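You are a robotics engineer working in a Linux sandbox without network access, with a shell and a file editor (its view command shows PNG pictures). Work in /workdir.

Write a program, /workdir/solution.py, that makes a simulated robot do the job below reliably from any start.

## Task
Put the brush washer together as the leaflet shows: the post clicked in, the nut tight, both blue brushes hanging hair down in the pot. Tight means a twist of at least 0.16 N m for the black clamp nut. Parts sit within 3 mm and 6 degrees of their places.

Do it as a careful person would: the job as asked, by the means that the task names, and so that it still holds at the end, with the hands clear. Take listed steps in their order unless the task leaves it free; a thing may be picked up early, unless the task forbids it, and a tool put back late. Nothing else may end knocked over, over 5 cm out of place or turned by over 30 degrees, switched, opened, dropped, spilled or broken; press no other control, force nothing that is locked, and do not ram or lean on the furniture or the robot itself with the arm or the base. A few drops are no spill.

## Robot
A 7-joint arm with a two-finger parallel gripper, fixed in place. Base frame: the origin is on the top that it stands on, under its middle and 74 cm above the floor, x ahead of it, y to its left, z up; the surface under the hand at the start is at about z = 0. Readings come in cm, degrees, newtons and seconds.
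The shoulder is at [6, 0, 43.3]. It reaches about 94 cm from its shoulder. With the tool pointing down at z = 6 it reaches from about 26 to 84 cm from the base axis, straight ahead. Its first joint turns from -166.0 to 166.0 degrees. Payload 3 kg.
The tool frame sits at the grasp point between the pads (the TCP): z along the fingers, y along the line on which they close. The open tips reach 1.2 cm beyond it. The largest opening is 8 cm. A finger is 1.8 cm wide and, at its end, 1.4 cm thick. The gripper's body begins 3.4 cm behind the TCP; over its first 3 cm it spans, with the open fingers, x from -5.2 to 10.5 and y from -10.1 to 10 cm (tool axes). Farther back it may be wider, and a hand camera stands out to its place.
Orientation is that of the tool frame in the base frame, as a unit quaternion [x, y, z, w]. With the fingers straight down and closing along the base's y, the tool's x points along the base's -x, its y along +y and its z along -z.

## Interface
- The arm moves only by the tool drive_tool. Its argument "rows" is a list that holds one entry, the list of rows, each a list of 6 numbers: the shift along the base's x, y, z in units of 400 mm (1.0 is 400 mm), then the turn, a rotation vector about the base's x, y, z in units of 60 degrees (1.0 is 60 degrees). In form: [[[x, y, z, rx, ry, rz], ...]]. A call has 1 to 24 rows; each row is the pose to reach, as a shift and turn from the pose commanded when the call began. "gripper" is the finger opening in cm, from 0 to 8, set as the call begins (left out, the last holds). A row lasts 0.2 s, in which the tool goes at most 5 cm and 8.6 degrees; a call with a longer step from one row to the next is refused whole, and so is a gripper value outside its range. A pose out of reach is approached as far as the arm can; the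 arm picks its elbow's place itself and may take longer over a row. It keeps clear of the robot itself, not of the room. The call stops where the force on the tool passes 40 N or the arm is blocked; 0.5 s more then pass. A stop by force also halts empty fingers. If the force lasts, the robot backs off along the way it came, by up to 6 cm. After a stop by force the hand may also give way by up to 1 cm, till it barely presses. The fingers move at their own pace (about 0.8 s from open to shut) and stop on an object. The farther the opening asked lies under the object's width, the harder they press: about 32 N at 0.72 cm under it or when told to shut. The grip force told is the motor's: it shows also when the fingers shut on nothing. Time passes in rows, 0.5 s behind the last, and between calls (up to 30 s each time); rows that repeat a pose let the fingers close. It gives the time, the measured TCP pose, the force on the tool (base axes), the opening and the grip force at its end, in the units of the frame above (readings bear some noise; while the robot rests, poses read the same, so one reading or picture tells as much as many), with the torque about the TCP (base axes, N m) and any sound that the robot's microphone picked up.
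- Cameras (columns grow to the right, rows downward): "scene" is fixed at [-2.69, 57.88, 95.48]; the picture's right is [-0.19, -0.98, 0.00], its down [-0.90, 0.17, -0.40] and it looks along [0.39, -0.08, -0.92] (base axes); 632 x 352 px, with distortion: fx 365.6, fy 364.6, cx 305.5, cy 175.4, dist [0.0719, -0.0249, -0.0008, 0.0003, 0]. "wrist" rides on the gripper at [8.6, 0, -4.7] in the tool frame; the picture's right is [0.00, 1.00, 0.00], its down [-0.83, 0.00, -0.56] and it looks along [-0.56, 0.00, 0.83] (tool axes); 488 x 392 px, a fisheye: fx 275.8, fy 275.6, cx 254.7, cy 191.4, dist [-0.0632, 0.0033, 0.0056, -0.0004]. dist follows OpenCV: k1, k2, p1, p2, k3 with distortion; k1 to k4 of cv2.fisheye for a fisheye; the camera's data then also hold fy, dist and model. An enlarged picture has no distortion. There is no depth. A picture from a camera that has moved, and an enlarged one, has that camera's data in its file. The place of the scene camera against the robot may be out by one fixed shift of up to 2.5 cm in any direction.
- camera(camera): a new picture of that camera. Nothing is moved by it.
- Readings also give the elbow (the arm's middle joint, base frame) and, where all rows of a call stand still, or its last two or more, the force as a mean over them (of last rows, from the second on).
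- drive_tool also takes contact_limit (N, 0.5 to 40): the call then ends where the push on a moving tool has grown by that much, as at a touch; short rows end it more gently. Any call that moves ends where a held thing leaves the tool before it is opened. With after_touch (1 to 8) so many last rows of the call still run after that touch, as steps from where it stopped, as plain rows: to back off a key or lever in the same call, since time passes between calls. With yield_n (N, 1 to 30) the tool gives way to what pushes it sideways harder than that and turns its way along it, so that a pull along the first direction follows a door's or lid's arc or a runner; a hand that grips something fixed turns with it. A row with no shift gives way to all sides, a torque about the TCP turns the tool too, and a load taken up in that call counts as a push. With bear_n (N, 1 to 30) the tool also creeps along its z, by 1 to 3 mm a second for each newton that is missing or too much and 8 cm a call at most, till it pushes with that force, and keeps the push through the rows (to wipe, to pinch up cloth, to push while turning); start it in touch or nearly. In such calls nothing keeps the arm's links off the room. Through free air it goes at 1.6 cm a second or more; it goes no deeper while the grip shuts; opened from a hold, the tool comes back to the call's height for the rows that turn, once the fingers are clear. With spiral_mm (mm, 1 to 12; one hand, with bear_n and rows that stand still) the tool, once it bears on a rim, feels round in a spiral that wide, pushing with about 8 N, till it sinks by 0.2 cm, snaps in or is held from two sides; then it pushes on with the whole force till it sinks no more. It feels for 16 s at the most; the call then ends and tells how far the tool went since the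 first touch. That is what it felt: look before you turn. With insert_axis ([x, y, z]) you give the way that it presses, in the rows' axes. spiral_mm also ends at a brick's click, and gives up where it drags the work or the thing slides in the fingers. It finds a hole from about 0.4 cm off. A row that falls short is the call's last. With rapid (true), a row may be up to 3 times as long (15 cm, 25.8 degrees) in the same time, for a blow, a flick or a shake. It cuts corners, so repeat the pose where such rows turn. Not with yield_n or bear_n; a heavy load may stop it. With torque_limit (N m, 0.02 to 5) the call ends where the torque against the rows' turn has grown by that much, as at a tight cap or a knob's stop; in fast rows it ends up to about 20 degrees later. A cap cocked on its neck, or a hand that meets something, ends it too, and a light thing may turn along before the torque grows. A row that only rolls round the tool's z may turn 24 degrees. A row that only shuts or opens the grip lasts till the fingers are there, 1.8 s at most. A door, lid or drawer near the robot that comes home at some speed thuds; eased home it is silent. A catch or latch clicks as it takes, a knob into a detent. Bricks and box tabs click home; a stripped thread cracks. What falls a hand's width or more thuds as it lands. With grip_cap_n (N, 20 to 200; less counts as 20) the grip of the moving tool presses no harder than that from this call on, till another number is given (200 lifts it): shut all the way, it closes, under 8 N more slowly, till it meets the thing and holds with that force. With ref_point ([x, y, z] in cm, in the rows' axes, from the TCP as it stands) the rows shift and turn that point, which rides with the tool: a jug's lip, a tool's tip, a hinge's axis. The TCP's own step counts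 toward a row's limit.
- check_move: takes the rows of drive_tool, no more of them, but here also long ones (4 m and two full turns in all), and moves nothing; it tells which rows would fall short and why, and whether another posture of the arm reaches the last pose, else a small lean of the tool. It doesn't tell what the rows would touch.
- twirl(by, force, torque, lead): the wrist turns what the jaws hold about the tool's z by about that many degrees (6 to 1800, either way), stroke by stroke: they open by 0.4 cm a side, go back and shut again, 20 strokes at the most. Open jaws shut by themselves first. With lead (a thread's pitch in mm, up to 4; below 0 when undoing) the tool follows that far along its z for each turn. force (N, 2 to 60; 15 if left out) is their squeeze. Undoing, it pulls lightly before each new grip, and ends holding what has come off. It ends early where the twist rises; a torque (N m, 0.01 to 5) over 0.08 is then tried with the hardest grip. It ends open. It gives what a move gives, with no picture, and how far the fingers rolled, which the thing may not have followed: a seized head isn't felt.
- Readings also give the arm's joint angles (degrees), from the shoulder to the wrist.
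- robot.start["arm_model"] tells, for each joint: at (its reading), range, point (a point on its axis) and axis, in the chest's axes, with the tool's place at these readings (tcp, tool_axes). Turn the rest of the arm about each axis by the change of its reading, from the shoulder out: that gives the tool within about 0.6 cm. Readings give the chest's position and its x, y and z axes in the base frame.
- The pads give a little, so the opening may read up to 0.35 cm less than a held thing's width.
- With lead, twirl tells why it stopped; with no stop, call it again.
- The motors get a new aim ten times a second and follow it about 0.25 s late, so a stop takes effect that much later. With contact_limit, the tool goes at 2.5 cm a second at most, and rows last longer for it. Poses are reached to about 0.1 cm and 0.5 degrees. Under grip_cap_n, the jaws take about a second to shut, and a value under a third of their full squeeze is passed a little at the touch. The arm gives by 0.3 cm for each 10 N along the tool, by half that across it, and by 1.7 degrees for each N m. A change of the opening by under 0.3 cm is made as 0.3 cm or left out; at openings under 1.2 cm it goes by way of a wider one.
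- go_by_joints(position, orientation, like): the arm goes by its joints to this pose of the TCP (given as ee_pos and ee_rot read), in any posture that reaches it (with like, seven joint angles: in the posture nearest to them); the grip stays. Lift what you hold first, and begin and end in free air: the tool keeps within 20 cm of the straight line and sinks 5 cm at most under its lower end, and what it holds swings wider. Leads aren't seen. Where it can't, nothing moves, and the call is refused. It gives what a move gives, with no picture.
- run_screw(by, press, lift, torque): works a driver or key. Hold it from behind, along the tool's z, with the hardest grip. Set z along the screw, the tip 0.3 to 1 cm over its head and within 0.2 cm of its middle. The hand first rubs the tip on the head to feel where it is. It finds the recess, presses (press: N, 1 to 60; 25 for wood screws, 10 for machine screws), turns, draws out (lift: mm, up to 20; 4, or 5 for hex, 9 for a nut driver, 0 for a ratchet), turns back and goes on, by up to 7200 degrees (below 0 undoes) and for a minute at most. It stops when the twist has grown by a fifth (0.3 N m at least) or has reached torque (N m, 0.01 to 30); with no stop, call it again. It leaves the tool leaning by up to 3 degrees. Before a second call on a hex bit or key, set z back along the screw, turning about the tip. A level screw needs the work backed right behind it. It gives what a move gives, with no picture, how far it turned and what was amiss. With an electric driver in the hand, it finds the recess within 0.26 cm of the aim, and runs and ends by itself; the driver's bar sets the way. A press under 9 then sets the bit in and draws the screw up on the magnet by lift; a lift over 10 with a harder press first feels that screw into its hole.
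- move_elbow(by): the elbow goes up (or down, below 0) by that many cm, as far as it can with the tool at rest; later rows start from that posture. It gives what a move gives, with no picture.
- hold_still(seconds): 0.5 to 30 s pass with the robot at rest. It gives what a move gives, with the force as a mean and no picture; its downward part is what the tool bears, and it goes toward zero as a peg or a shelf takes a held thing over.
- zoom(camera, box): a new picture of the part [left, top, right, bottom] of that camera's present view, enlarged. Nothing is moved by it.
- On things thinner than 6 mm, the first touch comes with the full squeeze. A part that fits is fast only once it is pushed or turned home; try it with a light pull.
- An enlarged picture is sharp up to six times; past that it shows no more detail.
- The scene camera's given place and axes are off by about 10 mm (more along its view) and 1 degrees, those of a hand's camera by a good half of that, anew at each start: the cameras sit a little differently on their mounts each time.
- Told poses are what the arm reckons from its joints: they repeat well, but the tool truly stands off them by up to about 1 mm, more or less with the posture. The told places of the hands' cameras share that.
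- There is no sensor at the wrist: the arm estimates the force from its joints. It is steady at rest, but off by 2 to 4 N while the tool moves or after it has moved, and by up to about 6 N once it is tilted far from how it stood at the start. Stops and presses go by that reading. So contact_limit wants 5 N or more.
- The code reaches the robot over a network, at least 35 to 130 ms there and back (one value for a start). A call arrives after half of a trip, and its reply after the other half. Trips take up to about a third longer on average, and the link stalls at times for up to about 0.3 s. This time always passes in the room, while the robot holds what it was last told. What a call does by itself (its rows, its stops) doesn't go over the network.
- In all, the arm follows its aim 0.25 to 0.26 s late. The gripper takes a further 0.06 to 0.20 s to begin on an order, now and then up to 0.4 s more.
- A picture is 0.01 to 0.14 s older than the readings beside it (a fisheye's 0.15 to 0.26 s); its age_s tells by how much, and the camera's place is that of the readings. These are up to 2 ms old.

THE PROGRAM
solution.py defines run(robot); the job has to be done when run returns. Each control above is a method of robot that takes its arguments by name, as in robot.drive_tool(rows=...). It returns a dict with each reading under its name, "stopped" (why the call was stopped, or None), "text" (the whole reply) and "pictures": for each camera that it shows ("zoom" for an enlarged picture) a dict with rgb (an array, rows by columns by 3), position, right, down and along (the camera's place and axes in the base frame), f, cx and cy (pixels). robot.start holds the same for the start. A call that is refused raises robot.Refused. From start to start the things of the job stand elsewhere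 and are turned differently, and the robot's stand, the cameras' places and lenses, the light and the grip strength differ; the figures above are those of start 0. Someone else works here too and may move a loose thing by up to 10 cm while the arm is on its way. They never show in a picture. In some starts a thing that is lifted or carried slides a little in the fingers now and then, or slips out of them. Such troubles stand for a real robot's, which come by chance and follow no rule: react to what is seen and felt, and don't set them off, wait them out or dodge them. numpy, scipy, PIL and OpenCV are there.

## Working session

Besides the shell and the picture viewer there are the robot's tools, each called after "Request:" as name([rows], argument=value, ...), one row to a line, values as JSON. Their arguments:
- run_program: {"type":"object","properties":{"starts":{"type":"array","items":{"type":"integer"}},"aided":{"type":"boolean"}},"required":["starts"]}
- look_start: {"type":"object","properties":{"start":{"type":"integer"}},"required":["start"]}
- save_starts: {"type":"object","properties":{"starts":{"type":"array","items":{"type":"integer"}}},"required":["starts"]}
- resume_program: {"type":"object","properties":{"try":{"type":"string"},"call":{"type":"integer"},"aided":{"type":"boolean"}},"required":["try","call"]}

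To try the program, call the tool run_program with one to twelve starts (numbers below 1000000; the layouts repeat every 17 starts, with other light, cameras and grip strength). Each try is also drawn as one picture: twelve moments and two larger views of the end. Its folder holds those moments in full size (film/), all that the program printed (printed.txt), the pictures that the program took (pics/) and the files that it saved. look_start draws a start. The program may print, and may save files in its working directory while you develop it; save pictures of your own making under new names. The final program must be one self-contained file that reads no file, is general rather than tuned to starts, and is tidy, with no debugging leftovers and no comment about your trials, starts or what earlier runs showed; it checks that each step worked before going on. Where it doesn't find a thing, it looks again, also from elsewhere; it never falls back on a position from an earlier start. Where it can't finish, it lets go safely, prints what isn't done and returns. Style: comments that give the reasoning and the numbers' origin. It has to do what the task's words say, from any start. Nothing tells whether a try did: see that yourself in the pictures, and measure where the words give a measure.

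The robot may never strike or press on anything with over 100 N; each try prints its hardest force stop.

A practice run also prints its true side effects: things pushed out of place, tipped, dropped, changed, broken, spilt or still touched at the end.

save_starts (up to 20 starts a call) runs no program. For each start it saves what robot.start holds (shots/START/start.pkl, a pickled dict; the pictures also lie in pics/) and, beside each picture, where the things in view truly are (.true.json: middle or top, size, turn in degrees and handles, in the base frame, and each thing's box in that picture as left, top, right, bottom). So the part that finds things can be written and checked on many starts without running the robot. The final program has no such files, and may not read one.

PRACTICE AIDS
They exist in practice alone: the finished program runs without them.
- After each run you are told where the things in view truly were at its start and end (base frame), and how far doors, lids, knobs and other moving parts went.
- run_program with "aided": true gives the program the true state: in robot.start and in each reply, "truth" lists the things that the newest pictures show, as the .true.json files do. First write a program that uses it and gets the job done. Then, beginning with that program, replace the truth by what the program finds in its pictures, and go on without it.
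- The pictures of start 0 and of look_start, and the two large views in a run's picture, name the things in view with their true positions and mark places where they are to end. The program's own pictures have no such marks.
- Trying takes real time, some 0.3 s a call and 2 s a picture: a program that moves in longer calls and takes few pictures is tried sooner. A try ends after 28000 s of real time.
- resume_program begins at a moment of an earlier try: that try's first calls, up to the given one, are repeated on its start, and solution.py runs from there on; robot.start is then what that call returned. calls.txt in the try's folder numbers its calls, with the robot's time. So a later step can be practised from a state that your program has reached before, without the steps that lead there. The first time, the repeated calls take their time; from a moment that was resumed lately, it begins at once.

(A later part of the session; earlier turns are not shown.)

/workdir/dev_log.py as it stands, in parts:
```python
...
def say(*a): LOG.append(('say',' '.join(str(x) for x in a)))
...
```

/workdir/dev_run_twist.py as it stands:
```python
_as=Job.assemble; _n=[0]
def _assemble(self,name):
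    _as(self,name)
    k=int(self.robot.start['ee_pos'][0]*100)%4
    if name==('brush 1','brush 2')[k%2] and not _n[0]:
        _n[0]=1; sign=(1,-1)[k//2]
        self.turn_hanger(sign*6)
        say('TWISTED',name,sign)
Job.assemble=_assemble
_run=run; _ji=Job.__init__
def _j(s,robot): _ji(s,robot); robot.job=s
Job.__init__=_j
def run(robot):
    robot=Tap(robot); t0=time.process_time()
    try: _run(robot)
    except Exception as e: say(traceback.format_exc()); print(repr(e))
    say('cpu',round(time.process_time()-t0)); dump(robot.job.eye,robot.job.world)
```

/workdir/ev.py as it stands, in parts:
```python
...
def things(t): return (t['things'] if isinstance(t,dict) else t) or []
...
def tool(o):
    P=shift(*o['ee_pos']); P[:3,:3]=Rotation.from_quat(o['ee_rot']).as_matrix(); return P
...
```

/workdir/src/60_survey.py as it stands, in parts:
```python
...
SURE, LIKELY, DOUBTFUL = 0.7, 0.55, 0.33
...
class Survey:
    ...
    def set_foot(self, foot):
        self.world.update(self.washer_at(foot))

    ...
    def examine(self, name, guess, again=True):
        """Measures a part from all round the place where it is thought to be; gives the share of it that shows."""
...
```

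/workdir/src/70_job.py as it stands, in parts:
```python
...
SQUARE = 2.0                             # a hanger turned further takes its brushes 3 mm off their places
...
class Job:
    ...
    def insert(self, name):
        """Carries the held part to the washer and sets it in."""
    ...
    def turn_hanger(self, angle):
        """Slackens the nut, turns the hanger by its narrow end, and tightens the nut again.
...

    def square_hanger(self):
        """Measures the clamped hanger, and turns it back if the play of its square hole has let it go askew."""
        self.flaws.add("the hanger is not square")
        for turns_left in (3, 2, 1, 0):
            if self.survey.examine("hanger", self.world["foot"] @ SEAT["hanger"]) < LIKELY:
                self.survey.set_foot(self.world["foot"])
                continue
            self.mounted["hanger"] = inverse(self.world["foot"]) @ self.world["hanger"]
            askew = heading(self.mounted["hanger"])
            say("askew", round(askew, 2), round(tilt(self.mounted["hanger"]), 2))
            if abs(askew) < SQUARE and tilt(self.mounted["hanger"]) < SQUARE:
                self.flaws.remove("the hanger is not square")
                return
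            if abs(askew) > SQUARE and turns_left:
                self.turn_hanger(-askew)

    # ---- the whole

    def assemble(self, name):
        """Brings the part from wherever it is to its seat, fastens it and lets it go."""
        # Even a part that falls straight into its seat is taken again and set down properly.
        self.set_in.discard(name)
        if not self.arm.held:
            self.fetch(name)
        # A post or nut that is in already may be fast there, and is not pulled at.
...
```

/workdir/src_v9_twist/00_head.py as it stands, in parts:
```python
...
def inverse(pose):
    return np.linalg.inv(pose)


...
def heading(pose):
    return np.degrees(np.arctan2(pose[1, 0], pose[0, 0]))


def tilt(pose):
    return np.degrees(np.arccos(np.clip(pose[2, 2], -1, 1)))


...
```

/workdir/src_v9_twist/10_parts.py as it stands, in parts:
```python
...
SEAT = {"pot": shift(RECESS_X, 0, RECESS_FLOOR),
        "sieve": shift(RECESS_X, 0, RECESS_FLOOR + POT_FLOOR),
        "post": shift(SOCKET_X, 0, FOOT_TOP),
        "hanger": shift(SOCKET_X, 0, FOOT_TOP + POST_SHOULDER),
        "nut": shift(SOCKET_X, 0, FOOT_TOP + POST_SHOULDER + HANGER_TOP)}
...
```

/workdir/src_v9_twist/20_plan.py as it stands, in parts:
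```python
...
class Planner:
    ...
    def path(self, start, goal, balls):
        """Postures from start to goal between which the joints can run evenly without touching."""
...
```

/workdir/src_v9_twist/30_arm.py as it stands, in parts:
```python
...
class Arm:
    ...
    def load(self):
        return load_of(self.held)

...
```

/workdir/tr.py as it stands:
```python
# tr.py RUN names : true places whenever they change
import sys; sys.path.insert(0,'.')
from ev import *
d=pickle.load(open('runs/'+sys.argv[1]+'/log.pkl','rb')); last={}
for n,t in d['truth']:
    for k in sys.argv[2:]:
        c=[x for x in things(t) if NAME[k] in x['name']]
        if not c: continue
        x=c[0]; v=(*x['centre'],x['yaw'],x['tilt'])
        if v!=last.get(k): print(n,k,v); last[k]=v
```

Request:
run_program(starts=[600,604,606,609], aided=true)

```text
start 600: the program ran to its end; ended at 855 s after 517 calls; force stops 0; side effects: none; picture: runs/046_start600/film.png
truly, at the start (base frame, cm): brush washer foot middle [48.1, 22.4, 0.9], turned -139.0 degrees; steel rinsing pot middle [30.7, 17.1, 3.0], turned 61.0 degrees; rinsing sieve middle [49.5, -10.6, 3.5], turned 56.0 degrees; red brush hanger middle [64.0, 35.6, 0.5], turned -145.0 degrees; blue wash brush middle [35.7, 3.2, 1.6], turned -27.0 degrees; blue wash brush middle [39.9, 1.0, 1.6], turned -27.0 degrees; square washer post middle [39.6, 35.2, 7.3], turned -142.0 degrees; black clamp nut middle [61.5, 15.9, 0.7], turned 106.0 degrees; small peg block middle [39.6, 35.2, 1.0], turned -142.0 degrees; double brush rest middle [37.5, 1.6, 0.8], turned -118.0 degrees; leaflet middle [87.1, 32.8, 13.3], turned -136.0 degrees
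truly, at the end (base frame, cm): brush washer foot middle [48.1, 22.4, 0.9], turned -138.0 degrees; steel rinsing pot middle [46.2, 20.9, 4.0], turned 101.0 degrees; rinsing sieve middle [46.3, 20.9, 4.9], turned 97.0 degrees; red brush hanger middle [49.1, 23.5, 12.3], turned -140.0 degrees; blue wash brush middle [44.9, 22.4, 12.8], turned -120.0 degrees; blue wash brush middle [47.5, 19.4, 12.8], turned 130.0 degrees; square washer post middle [52.2, 26.1, 7.1], turned -139.0 degrees; black clamp nut middle [52.2, 26.1, 13.5], turned 96.0 degrees
The brush washer is put together.

start 604: the program ran to its end; ended at 972 s after 574 calls; force stops 0; side effects: none; picture: runs/046_start604/film.png
truly, at the start (base frame, cm): brush washer foot middle [49.2, 23.9, 0.9], turned -7.0 degrees; steel rinsing pot middle [64.1, 4.7, 3.0], turned -165.0 degrees; rinsing sieve middle [81.9, 7.0, 3.5], turned -5.0 degrees; red brush hanger middle [18.8, 24.4, 0.5], turned -32.0 degrees; blue wash brush middle [66.5, 36.1, 1.6], turned 69.0 degrees; blue wash brush middle [68.2, 40.5, 1.6], turned 69.0 degrees; square washer post middle [32.9, 19.4, 7.3], turned -21.0 degrees; black clamp nut middle [34.5, 11.1, 0.7], turned -174.0 degrees; small peg block middle [32.9, 19.4, 1.0], turned -21.0 degrees
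truly, at the end (base frame, cm): brush washer foot middle [49.1, 23.9, 0.9], turned -7.0 degrees; steel rinsing pot middle [51.6, 23.7, 4.0], turned -141.0 degrees; rinsing sieve middle [51.6, 23.7, 4.9], turned 20.0 degrees; red brush hanger middle [47.7, 23.9, 12.3], turned -9.0 degrees; blue wash brush middle [51.8, 25.2, 12.8], turned 141.0 degrees; blue wash brush middle [51.2, 21.3, 12.8], turned 62.0 degrees; square washer post middle [43.7, 24.6, 7.1], turned -7.0 degrees; black clamp nut middle [43.7, 24.6, 13.5], turned -136.0 degrees
Not done: the hanger is not square.

start 606: the program ran to its end; ended at 1023 s after 616 calls; force stops 0; side effects: none; picture: runs/046_start606/film.png
truly, at the start (base frame, cm): brush washer foot middle [52.1, 17.9, 0.9], turned 82.0 degrees; steel rinsing pot middle [29.7, 9.4, 3.0], turned 115.0 degrees; rinsing sieve middle [45.3, 2.1, 3.5], turned -107.0 degrees; red brush hanger middle [77.0, 28.0, 0.5], turned -151.0 degrees; blue wash brush middle [48.9, -9.2, 1.6], turned -21.0 degrees; blue wash brush middle [53.4, -10.9, 1.6], turned -21.0 degrees; square washer post middle [59.0, 34.1, 7.3], turned -162.0 degrees; black clamp nut middle [72.8, 39.0, 0.7], turned 46.0 degrees; double brush rest middle [50.9, -10.6, 0.8], turned -111.0 degrees
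truly, at the end (base frame, cm): brush washer foot middle [52.0, 17.8, 0.9], turned 81.0 degrees; steel rinsing pot middle [52.5, 20.3, 4.0], turned -134.0 degrees; rinsing sieve middle [52.5, 20.3, 4.9], turned -85.0 degrees; red brush hanger middle [52.0, 16.3, 12.3], turned 79.0 degrees; blue wash brush middle [50.7, 20.6, 12.8], turned -101.0 degrees; blue wash brush middle [54.6, 19.9, 12.8], turned -101.0 degrees; square washer post middle [51.2, 12.4, 7.1], turned 172.0 degrees; black clamp nut middle [51.2, 12.4, 13.5], turned 22.0 degrees
The brush washer is put together.

start 609: the program ran to its end; ended at 778 s after 496 calls; force stops 0; side effects: none; picture: runs/046_start609/film.png
truly, at the start (base frame, cm): brush washer foot middle [46.8, -25.2, 0.9], turned -159.0 degrees; steel rinsing pot middle [28.2, -10.7, 3.0], turned -41.0 degrees; rinsing sieve middle [24.8, -24.6, 3.5], turned 159.0 degrees; red brush hanger middle [74.6, -21.8, 0.5], turned -155.0 degrees; blue wash brush middle [20.4, -34.6, 1.6], turned -75.0 degrees; blue wash brush middle [21.7, -39.2, 1.6], turned -75.0 degrees; square washer post middle [50.0, -9.2, 7.3], turned 161.0 degrees; black clamp nut middle [61.1, -35.7, 0.7], turned -71.0 degrees; double brush rest middle [20.5, -37.0, 0.8], turned -165.0 degrees
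truly, at the end (base frame, cm): brush washer foot middle [46.8, -25.2, 0.9], turned -159.0 degrees; steel rinsing pot middle [44.6, -26.2, 4.0], turned 70.0 degrees; rinsing sieve middle [44.6, -26.2, 4.9], turned -180.0 degrees; red brush hanger middle [48.2, -24.7, 12.3], turned -160.0 degrees; blue wash brush middle [45.3, -27.9, 12.8], turned 19.0 degrees; blue wash brush middle [43.8, -24.1, 12.8], turned 20.0 degrees; square washer post middle [52.0, -23.3, 7.1], turned 110.0 degrees; black clamp nut middle [52.0, -23.3, 13.5], turned -53.0 degrees
The brush washer is put together.
```

```bash
cd /workdir && python score.py '046*' | cut -c1-150; python ev.py "046_*" askew snug TWIST turned | cut -c1-110; for s in 600 604 606; do echo $s; python tr.py 046_start$s hanger nut | tail -22 | tr '\n' ';' ; echo; done
```

```text
046_600 ok   pot 0.18 sie 0.18 pos 0.03 han 0.15 nut 0.06 y-2 b 0.19 b 0.18 854s cpu 96 |  | 
046_604 ok   pot 0.11 sie 0.11 pos 0.06 han 0.18 nut 0.08 y-2 b 0.38 b 0.34 971s cpu 137 |  | hanger brush
046_606 ok   pot 0.11 sie 0.11 pos 0.06 han 0.24 nut 0.08 y-2 b 0.28 b 0.24 1023s cpu 151 |  | hanger brush
046_609 ok   pot 0.17 sie 0.17 pos 0.10 han 0.06 nut 0.11 y-1 b 0.14 b 0.15 777s cpu 90 |  | 
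# 046_start600 table -0.05
305 v109 askew -1.09 0.09 
367 v133 askew -1.11 0.06 
438 v157 turned 2.52 [0.4 -0.29 -0.29] 
442 v157 turned 3.51 [0.19 0.02 0.05] 
445 v157 snug 8.0 the twist at the wrist rose to the torque asked for [0.18 -0.01 -0.3] 
446 v157 TWISTED brush 2 -1 
459 v163 askew -4.34 0.06 
466 v163 turned 2.54 [0.4 -0.07 -0.14] 
470 v163 turned 3.52 [0.39 -0.18 -0.29] 
473 v163 snug 9.0 the twist at the wrist rose to the torque asked for [0.17 -0.21 -0.16] 
487 v169 askew -1.53 0.04 
# 046_start604 table -0.12
319 v118 askew -0.65 0.12 
373 v135 askew -0.58 0.11 
438 v159 turned 2.64 [-0.12 0.11 0.0] 
442 v159 turned 3.48 [-0.18 -0.23 0.22] 
445 v159 snug 24.0 None [-0.01 -0.01 -0.12] 
448 v159 snug 1.0 the twist at the wrist rose to the torque asked for [0.12 -0.01 -0.11] 
449 v159 TWISTED brush 2 -1 
462 v165 askew -3.25 0.08 
469 v165 turned 2.54 [-0.04 -0.14 0.08] 
473 v165 turned 3.55 [-0.07 -0.06 -0.06] 
476 v165 snug 9.0 the twist at the wrist rose to the torque asked for [-0.14 0.01 0.13] 
490 v171 askew -2.44 0.09 
497 v171 turned 2.52 [-0.17 -0.01 0.07] 
501 v171 turned 3.58 [-0.09 0.25 -0.18] 
504 v171 snug 9.0 the twist at the wrist rose to the torque asked for [-0.03 -0.13 -0.06] 
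518 v177 askew -2.36 0.07 
525 v177 turned 2.52 [0.08 -0.11 0.22] 
529 v177 turned 3.55 [0.05 0.1 0.01] 
532 v177 snug 9.0 the twist at the wrist rose to the torque asked for [0.09 -0.14 -0.02] 
546 v183 askew -2.33 0.11 
# 046_start606 table -0.07
350 v130 askew -0.37 0.01 
404 v149 turned 2.7 [-0.1 0.15 0.1] 
408 v149 turned 3.54 [0.04 -0.09 0.42] 
411 v149 snug 9.0 the twist at the wrist rose to the torque asked for [-0.1 -0.04 0.22] 
412 v149 TWISTED brush 1 -1 
425 v155 askew -3.25 0.05 
431 v155 turned 2.69 [0.03 0.04 0.25] 
435 v155 turned 3.52 [-0.26 0.0 -0.08] 
438 v155 snug 24.0 None [-0.12 -0.2 0.09] 
441 v155 snug 1.0 the twist at the wrist rose to the torque asked for [0.21 0.04 0.16] 
456 v161 askew -2.15 0.06 
462 v161 turned 2.53 [0.12 -0.17 -0.06] 
466 v161 turned 3.54 [-0.13 -0.18 0.03] 
469 v161 snug 1.0 the twist at the wrist rose to the torque asked for [0.18 0.01 0.17] 
484 v167 askew -2.18 0.06 
490 v167 turned 2.53 [0.02 0.06 0.01] 
494 v167 turned 3.54 [-0.11 0.06 0.1] 
497 v167 snug 1.0 the twist at the wrist rose to the torque asked for [0.14 -0.02 0.11] 
512 v173 askew -1.98 0.07 
588 v205 askew -1.63 0.06 
# 046_start609 table 0.03
317 v117 askew -0.66 0.06 
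370 v134 turned 2.52 [0.16 -0.1 0.04] 
374 v134 turned 3.48 [-0.05 -0.15 -0.21] 
377 v134 snug 9.0 the twist at the wrist rose to the torque asked for [0.12 -0.05 -0.31] 
378 v134 TWISTED brush 1 1 
392 v140 askew -0.51 0.06 
467 v171 askew -0.6 0.04 
600
222 hanger (49.2, 23.4, 12.0, -139.0, 5);249 nut (61.5, 15.9, 0.7, 105.0, 0);253 nut (61.5, 15.9, 4.7, 105.0, 0);257 nut (61.5, 15.9, 26.7, 105.0, 0);258 nut (52.2, 19.1, 17.4, 117.0, 0);259 nut (52.3, 19.1, 17.4, 117.0, 0);263 nut (52.2, 26.1, 17.4, 117.0, 0);267 nut (52.2, 26.1, 15.6, 117.0, 0);271 nut (52.2, 26.1, 14.7, 117.0, 0);272 nut (52.2, 26.1, 14.1, 115.0, 0);273 nut (52.2, 26.1, 13.8, 139.0, 0);275 hanger (49.2, 23.5, 12.2, -139.0, 2);275 nut (52.2, 26.1, 13.5, -42.0, 0);277 hanger (49.2, 23.5, 12.3, -140.0, 0);277 nut (52.2, 26.1, 13.5, 95.0, 0);438 nut (52.2, 26.1, 13.5, 119.0, 0);442 hanger (49.0, 23.7, 12.3, -143.0, 0);445 nut (52.2, 26.1, 13.5, 101.0, 0);466 nut (52.2, 26.1, 13.5, 118.0, 0);470 hanger (49.1, 23.5, 12.3, -140.0, 0);470 nut (52.2, 26.1, 13.5, 120.0, 0);473 nut (52.2, 26.1, 13.5, 96.0, 0);
604
289 nut (43.7, 24.6, 13.5, 11.0, 0);291 hanger (47.7, 24.1, 12.3, -7.0, 0);291 nut (43.7, 24.6, 13.5, -142.0, 0);437 nut (43.7, 24.6, 13.5, -141.0, 0);438 nut (43.7, 24.6, 13.5, -117.0, 0);442 hanger (47.7, 23.9, 12.3, -10.0, 0);442 nut (43.7, 24.5, 13.5, -117.0, 0);443 hanger (47.6, 23.9, 12.3, -10.0, 0);443 nut (43.7, 24.6, 13.5, -117.0, 0);445 nut (43.7, 24.6, 13.5, -133.0, 0);448 nut (43.7, 24.6, 13.5, -138.0, 0);469 nut (43.7, 24.6, 13.5, -114.0, 0);473 hanger (47.7, 23.9, 12.3, -9.0, 0);476 nut (43.7, 24.6, 13.5, -135.0, 0);497 nut (43.7, 24.6, 13.5, -111.0, 0);500 hanger (47.6, 23.9, 12.3, -9.0, 0);500 nut (43.6, 24.6, 13.5, -111.0, 0);501 hanger (47.7, 23.9, 12.3, -9.0, 0);501 nut (43.7, 24.6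, 13.5, -111.0, 0);504 nut (43.7, 24.6, 13.5, -136.0, 0);525 nut (43.7, 24.6, 13.5, -112.0, 0);532 nut (43.7, 24.6, 13.5, -136.0, 0);
606
407 nut (51.3, 12.4, 13.5, 50.0, 0);408 hanger (52.1, 16.3, 12.3, 78.0, 0);408 nut (51.3, 12.4, 13.5, 49.0, 0);409 nut (51.3, 12.4, 13.5, 50.0, 0);411 nut (51.3, 12.4, 13.5, 27.0, 0);431 nut (51.3, 12.4, 13.5, 51.0, 0);435 hanger (52.0, 16.4, 12.3, 80.0, 0);438 nut (51.3, 12.4, 13.5, 34.0, 0);441 nut (51.3, 12.4, 13.5, 21.0, 0);461 hanger (52.0, 16.4, 12.3, 79.0, 0);461 nut (51.2, 12.4, 13.5, 21.0, 0);462 hanger (52.0, 16.4, 12.3, 80.0, 0);462 nut (51.3, 12.4, 13.5, 24.0, 0);466 nut (51.2, 12.4, 13.5, 24.0, 0);467 nut (51.3, 12.4, 13.5, 24.0, 0);469 nut (51.3, 12.4, 13.5, 21.0, 0);489 hanger (52.0, 16.3, 12.3, 79.0, 0);489 nut (51.2, 12.4, 13.5, 21.0, 0);490 nut (51.2, 12.4, 13.5, 24.0, 0);494 hanger (51.9, 16.4, 12.3, 80.0, 0);495 hanger (52.0, 16.3, 12.3, 79.0, 0);497 nut (51.2, 12.4, 13.5, 22.0, 0);
```

```bash
cd /workdir && cat > t4.py <<'E'
s=open('src/70_job.py').read()
a=s.index('    def square_hanger'); b=s.index('    # ---- the whole')
s=s[:a]+'''    def square_hanger(self):
        """Measures the clamped hanger, and turns it back if the play of its square hole has let it go askew."""
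        self.flaws.add("the hanger is not square")
        for turns_left in (3, 2, 1, 0):
            seen = self.survey.examine("hanger", self.world["foot"] @ SEAT["hanger"]) > LIKELY
            if seen:
                self.mounted["hanger"] = inverse(self.world["foot"]) @ self.world["hanger"]
            self.survey.set_foot(self.world["foot"])
            askew, level = heading(self.mounted["hanger"]), tilt(self.mounted["hanger"]) < SQUARE
            say("askew", round(askew, 2), round(tilt(self.mounted["hanger"]), 2))
            if seen and level and abs(askew) < SQUARE:
                self.flaws.remove("the hanger is not square")
                return
            if seen and level and turns_left:
                # The pads give by up to 3 degrees before it follows.
                self.turn_hanger(-askew - 3 * np.sign(askew))

'''+s[b:]
open('src/70_job.py','w').write(s)
E
python t4.py && sed -i 's/self.turn_hanger(sign\*6)/self.turn_hanger(sign*9)/' dev_run_twist.py && sh mk.sh dev_run_twist.py
```

```text
(no output)
```

Request:
run_program(starts=[604,606,609,611,608], aided=true)

```text
start 604: the program ran to its end; ended at 877 s after 519 calls; force stops 0; side effects: none; picture: runs/047_start604/film.png
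truly, at the start (base frame, cm): brush washer foot middle [49.2, 23.9, 0.9], turned -7.0 degrees; steel rinsing pot middle [64.1, 4.7, 3.0], turned -165.0 degrees; rinsing sieve middle [81.9, 7.0, 3.5], turned -5.0 degrees; red brush hanger middle [18.8, 24.4, 0.5], turned -32.0 degrees; blue wash brush middle [66.5, 36.1, 1.6], turned 69.0 degrees; blue wash brush middle [68.2, 40.5, 1.6], turned 69.0 degrees; square washer post middle [32.9, 19.4, 7.3], turned -21.0 degrees; black clamp nut middle [34.5, 11.1, 0.7], turned -174.0 degrees; small peg block middle [32.9, 19.4, 1.0], turned -21.0 degrees
truly, at the end (base frame, cm): brush washer foot middle [49.1, 23.9, 0.9], turned -7.0 degrees; steel rinsing pot middle [51.6, 23.6, 4.0], turned -141.0 degrees; rinsing sieve middle [51.6, 23.7, 4.9], turned 20.0 degrees; red brush hanger middle [47.7, 24.1, 12.3], turned -7.0 degrees; blue wash brush middle [51.9, 25.6, 12.8], turned 147.0 degrees; blue wash brush middle [51.4, 21.7, 12.8], turned 144.0 degrees; square washer post middle [43.7, 24.6, 7.1], turned -7.0 degrees; black clamp nut middle [43.7, 24.6, 13.5], turned -136.0 degrees
The brush washer is put together.

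start 606: the program ran to its end; ended at 1059 s after 647 calls; force stops 0; side effects: none; picture: runs/047_start606/film.png
truly, at the start (base frame, cm): brush washer foot middle [52.1, 17.9, 0.9], turned 82.0 degrees; steel rinsing pot middle [29.7, 9.4, 3.0], turned 115.0 degrees; rinsing sieve middle [45.3, 2.1, 3.5], turned -107.0 degrees; red brush hanger middle [77.0, 28.0, 0.5], turned -151.0 degrees; blue wash brush middle [48.9, -9.2, 1.6], turned -21.0 degrees; blue wash brush middle [53.4, -10.9, 1.6], turned -21.0 degrees; square washer post middle [59.0, 34.1, 7.3], turned -162.0 degrees; black clamp nut middle [72.8, 39.0, 0.7], turned 46.0 degrees; double brush rest middle [50.9, -10.6, 0.8], turned -111.0 degrees
truly, at the end (base frame, cm): brush washer foot middle [52.0, 17.8, 0.9], turned 81.0 degrees; steel rinsing pot middle [52.5, 20.4, 4.0], turned -133.0 degrees; rinsing sieve middle [52.5, 20.4, 4.9], turned -85.0 degrees; red brush hanger middle [51.8, 16.4, 12.3], turned 82.0 degrees; blue wash brush middle [54.3, 20.0, 12.8], turned -102.0 degrees; blue wash brush middle [50.4, 20.7, 12.8], turned -99.0 degrees; square washer post middle [51.2, 12.4, 7.1], turned 171.0 degrees; black clamp nut middle [51.2, 12.4, 13.5], turned 26.0 degrees
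Setback: the hanger is not between the fingers.
The brush washer is put together.

start 609: the program ran to its end; ended at 804 s after 498 calls; force stops 0; side effects: none; picture: runs/047_start609/film.png
truly, at the start (base frame, cm): brush washer foot middle [46.8, -25.2, 0.9], turned -159.0 degrees; steel rinsing pot middle [28.2, -10.7, 3.0], turned -41.0 degrees; rinsing sieve middle [24.8, -24.6, 3.5], turned 159.0 degrees; red brush hanger middle [74.6, -21.8, 0.5], turned -155.0 degrees; blue wash brush middle [20.4, -34.6, 1.6], turned -75.0 degrees; blue wash brush middle [21.7, -39.2, 1.6], turned -75.0 degrees; square washer post middle [50.0, -9.2, 7.3], turned 161.0 degrees; black clamp nut middle [61.1, -35.7, 0.7], turned -71.0 degrees; double brush rest middle [20.5, -37.0, 0.8], turned -165.0 degrees
truly, at the end (base frame, cm): brush washer foot middle [46.8, -25.2, 0.9], turned -159.0 degrees; steel rinsing pot middle [44.6, -26.1, 4.0], turned 70.0 degrees; rinsing sieve middle [44.6, -26.3, 4.9], turned -180.0 degrees; red brush hanger middle [48.2, -24.7, 12.3], turned -160.0 degrees; blue wash brush middle [43.9, -24.2, 12.8], turned -70.0 degrees; blue wash brush middle [45.2, -27.9, 12.8], turned 20.0 degrees; square washer post middle [52.0, -23.3, 7.1], turned 110.0 degrees; black clamp nut middle [52.0, -23.3, 13.5], turned -52.0 degrees
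The brush washer is put together.

start 611: the program ran to its end; ended at 1856 s after 1121 calls; force stops 0; side effects: none; picture: runs/047_start611/film.png
truly, at the start (base frame, cm): brush washer foot middle [55.5, 22.2, 0.9], turned 97.0 degrees; steel rinsing pot middle [54.1, 41.5, 3.0], turned 26.0 degrees; rinsing sieve middle [87.6, 23.1, 3.5], turned 155.0 degrees; red brush hanger middle [30.4, 37.8, 0.5], turned -37.0 degrees; blue wash brush middle [70.9, 35.1, 1.6], turned 90.0 degrees; blue wash brush middle [70.9, 39.9, 1.6], turned 90.0 degrees; square washer post middle [39.3, 19.9, 7.3], turned -35.0 degrees; black clamp nut middle [30.1, 13.9, 0.7], turned -50.0 degrees; small peg block middle [39.3, 19.9, 1.0], turned -35.0 degrees
truly, at the end (base frame, cm): brush washer foot middle [55.5, 22.2, 0.9], turned 96.0 degrees; steel rinsing pot middle [55.3, 24.7, 4.0], turned 2.0 degrees; rinsing sieve middle [55.2, 24.7, 4.9], turned -48.0 degrees; red brush hanger middle [55.5, 20.8, 12.3], turned 99.0 degrees; blue wash brush middle [56.8, 24.9, 12.8], turned 34.0 degrees; blue wash brush middle [52.9, 24.3, 12.8], turned -33.0 degrees; square washer post middle [56.1, 16.7, 7.1], turned 6.0 degrees; black clamp nut middle [56.1, 16.8, 13.5], turned 176.0 degrees
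Setback: the hanger slipped out of the fingers.
Setback: the brush 1 does not sit as it should.
Setback: the hand met something on its way to the brush 1.
Setback: the hand met something on its way to the brush 1.
Not done: the hanger is not square.

start 608: the program ran to its end; ended at 745 s after 487 calls; force stops 0; side effects: none; picture: runs/047_start608/film.png
truly, at the start (base frame, cm): brush washer foot middle [13.7, 49.8, 0.9], turned 94.0 degrees; steel rinsing pot middle [15.8, 31.7, 3.0], turned -89.0 degrees; rinsing sieve middle [-0.6, 39.9, 3.5], turned 155.0 degrees; red brush hanger middle [1.5, 74.7, 0.5], turned -85.0 degrees; blue wash brush middle [34.6, 36.3, 1.6], turned 36.0 degrees; blue wash brush middle [38.5, 39.1, 1.6], turned 36.0 degrees; square washer post middle [6.4, 64.3, 7.3], turned -84.0 degrees; black clamp nut middle [25.3, 67.2, 0.7], turned -55.0 degrees; double brush rest middle [36.9, 37.2, 0.8], turned -54.0 degrees; small peg block middle [6.4, 64.3, 1.0], turned -84.0 degrees
truly, at the end (base frame, cm): brush washer foot middle [13.7, 49.8, 0.9], turned 94.0 degrees; steel rinsing pot middle [13.5, 52.2, 4.0], turned -86.0 degrees; rinsing sieve middle [13.5, 52.2, 4.9], turned 128.0 degrees; red brush hanger middle [13.8, 48.3, 12.3], turned 94.0 degrees; blue wash brush middle [15.4, 52.4, 12.8], turned 169.0 degrees; blue wash brush middle [11.5, 52.2, 12.8], turned -5.0 degrees; square washer post middle [14.0, 44.3, 7.1], turned -86.0 degrees; black clamp nut middle [14.0, 44.3, 13.5], turned -63.0 degrees
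The brush washer is put together.
```

```bash
cd /workdir && python score.py '047*' | cut -c1-190; python ev.py "047_*" askew snug TWIST | cut -c1-90
```

```text
047_604 ok   pot 0.02 sie 0.11 pos 0.06 han 0.04 nut 0.08 y0 b 0.07 b 0.11 876s cpu 146 |  | brush
047_606 ok   pot 0.17 sie 0.17 pos 0.06 han 0.03 nut 0.08 y1 b 0.08 b 0.11 1059s cpu 180 | the hanger is not between the fingers | brush brush
047_608 ok   pot 0.10 sie 0.10 pos 0.09 han 0.06 nut 0.10 y0 b 0.13 b 0.05 744s cpu 90 |  | 
047_609 ok   pot 0.13 sie 0.24 pos 0.10 han 0.06 nut 0.11 y-1 b 0.16 b 0.07 804s cpu 120 |  | 
047_611 ok   pot 0.06 sie 0.04 pos 0.05 han 0.15 nut 0.08 y3 b 0.43 b 0.40 1856s cpu 284 | the hanger slipped out of the fingers ; the brush 1 does not sit as it should ; the hand met someth
# 047_start604 table -0.11
319 v118 askew -0.95 0.06 
374 v135 askew -0.94 0.09 
446 v159 snug 24.0 None [-0.09 -0.1 -0.16] 
449 v159 snug 1.0 the twist at the wrist rose to the torque asked for [0.07 -0.1 0.1] 
450 v159 TWISTED brush 2 -1 
463 v165 askew -4.21 0.1 
477 v165 snug 9.0 the twist at the wrist rose to the torque asked for [0.05 0.03 0.14] 
491 v171 askew 0.32 0.08 
# 047_start606 table -0.06
405 v149 askew -0.55 0.01 
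467 v169 snug 9.0 the twist at the wrist rose to the torque asked for [-0.06 -0.11 0.22] 
468 v169 TWISTED brush 1 -1 
481 v175 askew -4.47 0.08 
494 v175 snug 24.0 None [0.03 -0.12 0.25] 
497 v175 snug 1.0 the twist at the wrist rose to the torque asked for [-0.07 -0.08 0.2] 
513 v181 askew -2.15 0.12 
526 v181 snug 9.0 the twist at the wrist rose to the torque asked for [0.28 -0.11 -0.01] 
540 v187 askew 0.18 0.04 
619 v218 askew 0.32 0.05 
# 047_start608 table -0.06
308 v117 askew -0.74 0.03 
370 v141 askew -0.89 0.08 
445 v165 snug 1.0 the twist at the wrist rose to the torque asked for [0.23 0.0 -0.08] 
446 v165 TWISTED brush 2 1 
459 v171 askew 0.27 0.07 
# 047_start609 table 0.03
316 v117 askew -0.78 0.06 
377 v134 snug 14.0 the twist at the wrist rose to the torque asked for [0.12 -0.03 -0.1] 
378 v134 TWISTED brush 1 1 
392 v140 askew -0.67 0.06 
469 v170 askew -0.66 0.05 
# 047_start611 table -0.05
389 v138 askew -1.19 0.06 
495 v165 snug 24.0 None [0.38 -0.17 -0.12] 
498 v165 snug 24.0 None [0.26 -0.1 -0.13] 
501 v165 snug 1.0 the twist at the wrist rose to the torque asked for [0.36 -0.11 -0.09] 
502 v165 TWISTED brush 1 1 
516 v171 askew 3.35 0.07 
529 v171 snug 1.0 the twist at the wrist rose to the torque asked for [0.42 -0.26 -0.1] 
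544 v177 askew 3.31 0.08 
557 v177 snug 1.0 the twist at the wrist rose to the torque asked for [0.38 -0.21 -0.08] 
572 v183 askew 3.28 0.09 
585 v183 snug 1.0 the twist at the wrist rose to the torque asked for [0.39 -0.2 -0.22] 
600 v189 askew 3.16 0.09 
851 v278 askew 3.16 0.06 
864 v278 snug 1.0 the twist at the wrist rose to the torque asked for [0.42 -0.17 -0.07] 
879 v284 askew 3.05 0.05 
892 v284 snug 1.0 the twist at the wrist rose to the torque asked for [0.3 -0.33 -0.13] 
907 v290 askew 2.89 0.05 
920 v290 snug 1.0 the twist at the wrist rose to the torque asked for [0.56 0.02 -0.12] 
935 v296 askew 2.84 0.07 
1009 v326 askew 2.88 0.04 
1022 v326 snug 1.0 the twist at the wrist rose to the torque asked for [0.58 -0.07 -0.12] 
1037 v332 askew 2.74 0.06 
1050 v332 snug 1.0 the twist at the wrist rose to the torque asked for [0.26 -0.16 -0.12] 
1065 v338 askew 2.72 0.07 
1078 v338 snug 1.0 the twist at the wrist rose to the torque asked for [0.29 -0.21 -0.11] 
1093 v344 askew 2.64 0.08 
```

```bash
cd /workdir; python ev.py 047_start611 440-860 | cut -c1-140 | grep -v ' hold \| try ' | head -90; python tr.py 047_start611 nut hanger | awk '$1>480 && $1<600' | tr '\n' ';'
```

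```text
# 047_start611 table -0.05
440 v153 vantage -5.7 [ 6.  4. -7.] 50.0  H(-0.07 -0.01 -0.07) t90
447 v155 foot 0.73 [-0.2 0.63 0.1 -0.0 -0.0 0.44]  H(-0.11 0.05 -0.12) t0 F(-0.07 -0.42 -1.00)
456 v157 lower True 8.54 [-7.77 0.01 -3.55 -0.21 0.1 0.33] [-0.4  2.2  4.7]  H(-0.13 0.09 -0.14) t0 F(-0.07 -0.42 -1.00)
459 v159 foot 0.88 [0.41 -0.15 0.1 0.0 -0.0 0.69]  H(-0.13 0.09 -0.14) t0 F(0.03 0.00 -0.32)
459 v159 miss brush 1 0.5 8.54  H(-0.13 0.09 -0.14) t0
465 v160 lower True 1.7 [-1.5 -0.15 -0.8 -0.2 -0.11 0.21] [3.4 0.  4.5]  H(-0.08 0.07 -0.16) t1 F(0.03 0.00 -0.32)
468 v162 foot 0.92 [0.02 0.01 0.14 0.0 -0.0 0.2]  H(-0.08 0.05 -0.16) t1 F(0.02 0.02 -0.12)
468 v162 miss brush 1 0.16 1.7  H(-0.08 0.05 -0.16) t1
471 v163 slip brush 1 [0.05 -0.01 0.45 -0.08 0.87 0.23]  H(-0.14 0.10 -0.08) t0
475 v163 lower True 0.18 [-0.18 0.13 -0.04 0.29 0.18 -0.1] [-1.6  0.6  6.4]  H(-0.14 0.04 -0.20) t1 F(0.02 0.02 -0.12)
477 v164 slip brush 1 [-0.04 -0.01 0.1 0.08 1.09 -0.13]  H(-0.14 0.03 -0.12) t1
478 v165 foot 0.92 [-0.02 -0.02 0.14 -0.0 -0.0 -0.1]  F(0.04 0.01 -0.22)
478 v165 miss brush 1 0.12 0.14 
488 v165 turned 2.56 [0.24 -0.17 -0.07] 
492 v165 turned 3.53 [0.26 0.06 -0.26] 
495 v165 snug 24.0 None [0.38 -0.17 -0.12] 
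498 v165 snug 24.0 None [0.26 -0.1 -0.13] 
501 v165 snug 1.0 the twist at the wrist rose to the torque asked for [0.36 -0.11 -0.09] 
502 v165 TWISTED brush 1 1 
516 v171 foot 0.9 [-0.1 -0.04 -0.02 -0.0 0.0 -0.62]  F(0.09 -0.09 0.16)
516 v171 examine hanger 0.84 [0.03 -0.0 0.09 0.0 0.07 3.35] 
516 v171 askew 3.35 0.07 
522 v171 turned 2.56 [0.45 -0.15 -0.17] 
526 v171 turned 3.49 [0.26 -0.12 0.13] 
529 v171 snug 1.0 the twist at the wrist rose to the torque asked for [0.42 -0.26 -0.1] 
544 v177 foot 0.87 [0.01 -0.01 -0.01 -0.0 0.0 -0.04]  F(0.10 -0.09 0.12)
544 v177 examine hanger 0.79 [0.01 -0.0 0.1 -0.03 0.07 3.31] 
544 v177 askew 3.31 0.08 
550 v177 turned 2.52 [0.38 0.01 -0.18] 
554 v177 turned 3.46 [0.38 -0.15 0.22] 
557 v177 snug 1.0 the twist at the wrist rose to the torque asked for [0.38 -0.21 -0.08] 
572 v183 foot 0.86 [0.0 -0.0 -0.03 -0.0 0.0 0.0]  F(0.10 -0.08 0.13)
572 v183 examine hanger 0.8 [0.03 -0.0 0.09 0.03 0.08 3.28] 
572 v183 askew 3.28 0.09 
578 v183 turned 2.52 [0.38 -0.05 -0.23] 
582 v183 turned 3.46 [0.38 -0.19 0.27] 
585 v183 snug 1.0 the twist at the wrist rose to the torque asked for [0.39 -0.2 -0.22] 
600 v189 foot 0.87 [-0.01 0.0 -0.0 -0.0 0.0 -0.01]  F(0.10 -0.09 0.12)
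600 v189 examine hanger 0.78 [0.03 -0.01 0.11 0.0 0.09 3.16] 
600 v189 askew 3.16 0.09 
613 v195 foot 0.9 [-0.0 0.01 -0.02 -0.0 -0.0 -0.09]  F(0.09 -0.10 0.03)
613 v195 examine brush 1 0.14 [0.05 -0.18 0.04 0.01 -0.01 -0.01] 
613 v195 setback the brush 1 does not sit as it should 
613 v195 == brush 1 1 
631 v200 foot 0.84 [0.04 0.0 -0.04 -0.0 -0.0 0.25]  F(0.08 -0.05 0.28)
645 v206 foot 0.85 [-0.04 -0.0 -0.0 -0.0 0.0 -0.13]  F(0.09 -0.09 0.15)
645 v206 examine brush 1 0.3 [0.54 -0.24 0.0 -0.04 0.02 0.03] 
659 v212 examine brush 1 0.88 [0.11 -0.76 0.6 -0.04 -0.04 2.76] 
659 v212 plan brush 1 [] [] 
659 v212 plan brush 1 [2.4] [[0.03 0.54 1.6 69.28 69.28 -69.28]] 
664 v214 sight brush 1 0.88 [0.02 0.02 0.02 -0.0 -0.01 -0.0] 
666 v214 setback the hand met something on its way to the brush 1 
666 v214 == brush 1 2 
686 v219 foot 0.82 [0.04 0.02 -0.04 -0.0 -0.0 0.18]  F(0.07 -0.05 0.33)
703 v225 examine brush 1 0.89 [-0.03 -0.04 -0.02 -0.01 -0.01 -0.0] 
703 v225 plan brush 1 [] [] 
703 v225 plan brush 1 [2.4] [[0.03 0.55 1.6 69.28 69.28 -69.28]] 
708 v227 sight brush 1 0.88 [0.04 0.02 0.03 -0.0 0.0 0.0] 
710 v227 setback the hand met something on its way to the brush 1 
710 v227 == brush 1 3 
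730 v232 foot 0.82 [-0.01 -0.03 -0.04 -0.0 -0.0 0.08]  F(0.10 -0.06 0.41)
747 v238 examine brush 1 0.89 [-0.02 -0.03 -0.03 0.01 0.01 0.0] 
747 v238 plan brush 1 [3.3] [[0.04 0.73 4.5 58.11 -58.11 75.73]] 
754 v240 sight brush 1 0.88 [0.05 0.03 -0.06 0.02 0.01 0.0] 
759 v242 near brush 1 0.84 0.81 [0.01 0.05 0.01 -0.02 0.01 0.0] 
761 v242 width brush 1 0.65 [-0.51 -1.76  1.09]  H(0.11 0.02 -0.05) t90
764 v244 bias 0.74 [0.02 -0.03 -0.09 -0.0 0.01 0.1]  H(0.12 0.03 -0.05) t90
779 v251 foot 0.87 [0.07 -0.13 0.06 0.0 0.0 -0.2]  H(-0.03 -0.06 -0.05) t90 F(0.22 0.03 0.21)
783 v251 lower True 0.01 [0.02 0.01 -0.01 -0.43 -0.25 0.04] [-2.2 -0.9  0.7]  H(-0.08 -0.06 0.12) t92 F(0.22 0.03 0.21)
786 v253 slip brush 1 [-0.06 -0.0 0.09 0.03 -3.32 -0.11] 
786 v253 miss brush 1 0.07 0.19 
788 v253 plan brush 1 [4.6] [[0.0 0.86 1.6 80.18 -80.18 61.52]] 
795 v255 sight brush 1 0.81 [0.01 0.11 -0.06 0.11 0.02 -0.0] 
800 v257 near brush 1 0.89 0.88 [0.01 0.09 0.07 -0.04 -0.01 -0.0] 
802 v257 width brush 1 1.26 [-1.39 -3.63  0.63]  H(-0.08 -0.07 -0.10) t90
805 v259 bias 0.8 [0.02 -0.01 -0.08 0.0 0.48 0.01]  H(-0.08 -0.07 -0.10) t90
809 v261 vantage -6.5 [4. 6. 0.] 53.0  H(0.03 -0.04 -0.09) t90
818 v264 foot 0.87 [-0.06 0.14 -0.02 0.0 0.0 0.04]  H(0.15 -0.04 -0.01) t0 F(0.09 -0.05 0.25)
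827 v269 foot 0.71 [0.05 0.02 -0.02 0.0 0.0 0.36]  H(0.11 -0.08 -0.08) t0 F(0.06 0.00 0.61)
831 v269 lower True 0.04 [0.02 -0.01 -0.05 0.18 0.03 -0.01] [-1.2  0.2  5.1]  H(0.06 -0.03 -0.06) t0 F(0.06 0.00 0.61)
835 v272 foot 0.9 [0.03 -0.02 -0.07 -0.0 0.0 -0.36]  F(0.07 0.04 0.24)
835 v272 miss brush 1 0.08 0.05 
851 v278 foot 0.86 [-0.11 0.0 -0.04 0.0 0.0 -0.11]  F(0.08 -0.08 0.13)
851 v278 examine hanger 0.8 [0.02 -0.01 0.09 0.02 0.06 3.16] 
851 v278 askew 3.16 0.06 
857 v278 turned 2.52 [0.42 -0.15 -0.14] 
487 nut (56.1, 16.8, 13.5, -160.0, 0);487 hanger (55.7, 20.8, 12.3, 96.0, 0);488 nut (56.1, 16.8, 13.5, -139.0, 0);489 nut (56.1, 16.7, 13.5, -139.0, 0);492 nut (56.1, 16.8, 13.5, -139.0, 0);492 hanger (55.4, 20.7, 12.3, 100.0, 0);493 nut (56.1, 16.7, 13.5, -139.0, 0);495 nut (56.1, 16.7, 13.5, -163.0, 0);498 nut (56.1, 16.7, 13.5, -177.0, 0);501 nut (56.1, 16.7, 13.5, 170.0, 0);522 nut (56.1, 16.7, 13.5, 179.0, 0);526 nut (56.1, 16.8, 13.5, 179.0, 0);526 hanger (55.4, 20.8, 12.3, 99.0, 0);527 nut (56.1, 16.7, 13.5, 179.0, 0);527 hanger (55.4, 20.7, 12.3, 99.0, 0);529 nut (56.1, 16.7, 13.5, 176.0, 0);550 nut (56.1, 16.7, 13.5, 179.0, 0);550 hanger (55.4, 20.7, 12.3, 100.0, 0);551 hanger (55.4, 20.7, 12.3, 99.0, 0);554 nut (56.1, 16.8, 13.5, 179.0, 0);554 hanger (55.5, 20.7, 12.3, 99.0, 0);555 nut (56.1, 16.7, 13.5, 179.0, 0);555 hanger (55.4, 20.7, 12.3, 99.0, 0);557 nut (56.1, 16.7, 13.5, 176.0, 0);578 nut (56.1, 16.7, 13.5, 179.0, 0);582 nut (56.1, 16.8, 13.5, 179.0, 0);582 hanger (55.5, 20.8, 12.3, 99.0, 0);583 nut (56.1, 16.7, 13.5, 179.0, 0);583 hanger (55.4, 20.7, 12.3, 99.0, 0);585 nut (56.1, 16.7, 13.5, 165.0, 0);585 hanger (55.5, 20.7, 12.3, 99.0, 0);
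```

```bash
cd /workdir && cat > t5.py <<'E'
import sys; sys.path.insert(0,'.')
from ev import *
d=pickle.load(open('runs/'+sys.argv[1]+'/log.pkl','rb')); lo,hi=int(sys.argv[2]),int(sys.argv[3]); T=dict(d['truth']); last=None
for e in d['log']:
    if e[0]=='call' and lo<=e[1]<=hi and 'ee_pos' in e[4]:
        b=[(*x['centre'],x['tilt']) for x in things(T.get(e[1])) if 'wash brush' in x['name']]
        P=tool(e[4])
        if e[2] not in('hold_still',) and (b!=last or len(sys.argv)>4): print(e[1],e[2][:6],{k:v for k,v in e[3].items() if k not in('position','like','orientation')},P[:3,3].round(1),P[:3,2].round(2),'F',e[4].get('wrist_force'),e[4].get('heard',''),b)
        last=b
E
python t5.py 047_start611 476 615; echo; python t5.py 045_start600 424 590
```

```text
479 drive_ {'gripper': 3.0} [57.  26.2 14.8] [ 0.32 -0.86 -0.41] F [-1.5, 0.5, 5.7]  [(57.5, 24.8, 12.8, 0), (70.9, 39.9, 1.6, 90)]
487 drive_ {'gripper': 0} [56.2 16.7 14.4] [ 0.  0. -1.] F [-1.4, -2.4, -0.6] thud [(74.0, 30.7, 0.7, 90), (70.9, 39.9, 1.6, 90)]

425 drive_ {'gripper': 3.0} [44.6 22.7 14.4] [ 0.64 -0.75 -0.14] F [0.8, 0.9, -0.7]  [(47.4, 19.4, 12.8, 0), (44.9, 22.4, 12.8, 0)]
433 drive_ {'gripper': 0} [52.1 26.1 13. ] [ 0. -0. -1.] F [0.3, -0.7, 1.3]  [(47.4, 19.5, 12.8, 0), (44.9, 22.4, 12.8, 0)]
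434 drive_ {} [52.4 26.2 13.1] [ 0.01 -0.   -1.  ] F [7.1, -2.5, 1.2]  [(47.1, 19.7, 12.8, 0), (44.7, 22.7, 12.8, 0)]
435 drive_ {'gripper': 5.0} [52.5 26.1 13. ] [ 0.01 -0.   -1.  ] F [-1.1, -1.7, 1.6]  [(47.2, 19.6, 12.8, 0), (44.8, 22.6, 12.8, 0)]
443 drive_ {} [52.5 26.2 13.1] [ 0.01  0.   -1.  ] F [9.0, -1.3, 0.3]  [(47.1, 19.6, 12.8, 0), (44.7, 22.7, 12.8, 0)]
444 drive_ {'gripper': 5.0} [52.6 26.1 13. ] [ 0.01  0.01 -1.  ] F [0.7, 0.9, 0.1]  [(47.1, 19.6, 12.8, 0), (44.7, 22.6, 12.8, 0)]
467 drive_ {} [52.1 26.4 13.1] [ 0.    0.01 -1.  ] F [-1.0, 8.3, 1.5]  [(47.2, 19.3, 12.8, 1), (44.7, 22.3, 12.9, 1)]
468 drive_ {'gripper': 5.0} [52.1 26.5 13. ] [ 0.  0. -1.] F [0.4, -0.5, 0.9]  [(47.1, 19.4, 12.8, 0), (44.6, 22.4, 12.8, 0)]
470 twirl {'by': 24, 'force': 40, 'torque': 0.3} [52.5 26.1 14.5] [ 0. -0. -1.] F [-1.1, -0.4, -0.9] thud [(41.0, -14.5, 0.7, 90), (45.0, 21.7, 12.7, 1)]
491 drive_ {'gripper': 0} [52.1 25.8 13. ] [-0.    0.02 -1.  ] F [-0.4, -0.8, 2.0]  [(41.0, -14.5, 0.7, 90), (45.0, 21.7, 12.8, 0)]
492 drive_ {} [52.4 25.6 13.1] [ 0.01  0.02 -1.  ] F [4.9, -2.5, 1.7]  [(41.0, -14.5, 0.7, 90), (44.6, 22.3, 12.8, 0)]
493 drive_ {'gripper': 5.0} [52.4 25.6 13. ] [ 0.01  0.02 -1.  ] F [-2.9, -0.8, 1.8]  [(41.0, -14.5, 0.7, 90), (44.6, 22.2, 12.7, 1)]
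495 twirl {'by': 24, 'force': 40, 'torque': 0.3} [52.2 25.7 14.4] [-0.    0.01 -1.  ] F [0.4, 0.3, 0.7]  [(41.0, -14.5, 0.7, 90), (44.6, 22.3, 12.8, 0)]
515 drive_ {'gripper': 0} [52.1 25.6 13. ] [-0.    0.02 -1.  ] F [-1.6, -0.8, 0.5]  [(41.0, -14.5, 0.7, 90), (44.8, 21.8, 12.8, 1)]
516 drive_ {} [52.5 25.6 13. ] [ 0.    0.02 -1.  ] F [6.8, -1.3, 2.2]  [(41.0, -14.5, 0.7, 90), (44.6, 22.3, 12.8, 0)]
517 drive_ {'gripper': 5.0} [52.5 25.5 13. ] [ 0.    0.02 -1.  ] F [-1.8, -0.2, 1.7]  [(41.0, -14.5, 0.7, 90), (44.6, 22.2, 12.8, 0)]
519 twirl {'by': 24, 'force': 40, 'torque': 0.3} [52.2 25.6 14.4] [ 0.    0.02 -1.  ] F [-1.3, -0.1, 2.3]  [(41.0, -14.5, 0.7, 90), (44.6, 22.3, 12.8, 0)]
540 drive_ {} [52.2 25.7 13.3] [ 0.01  0.05 -1.  ] F [-0.6, 6.5, 0.0]  [(41.0, -14.5, 0.7, 90), (45.1, 21.4, 12.8, 0)]
```

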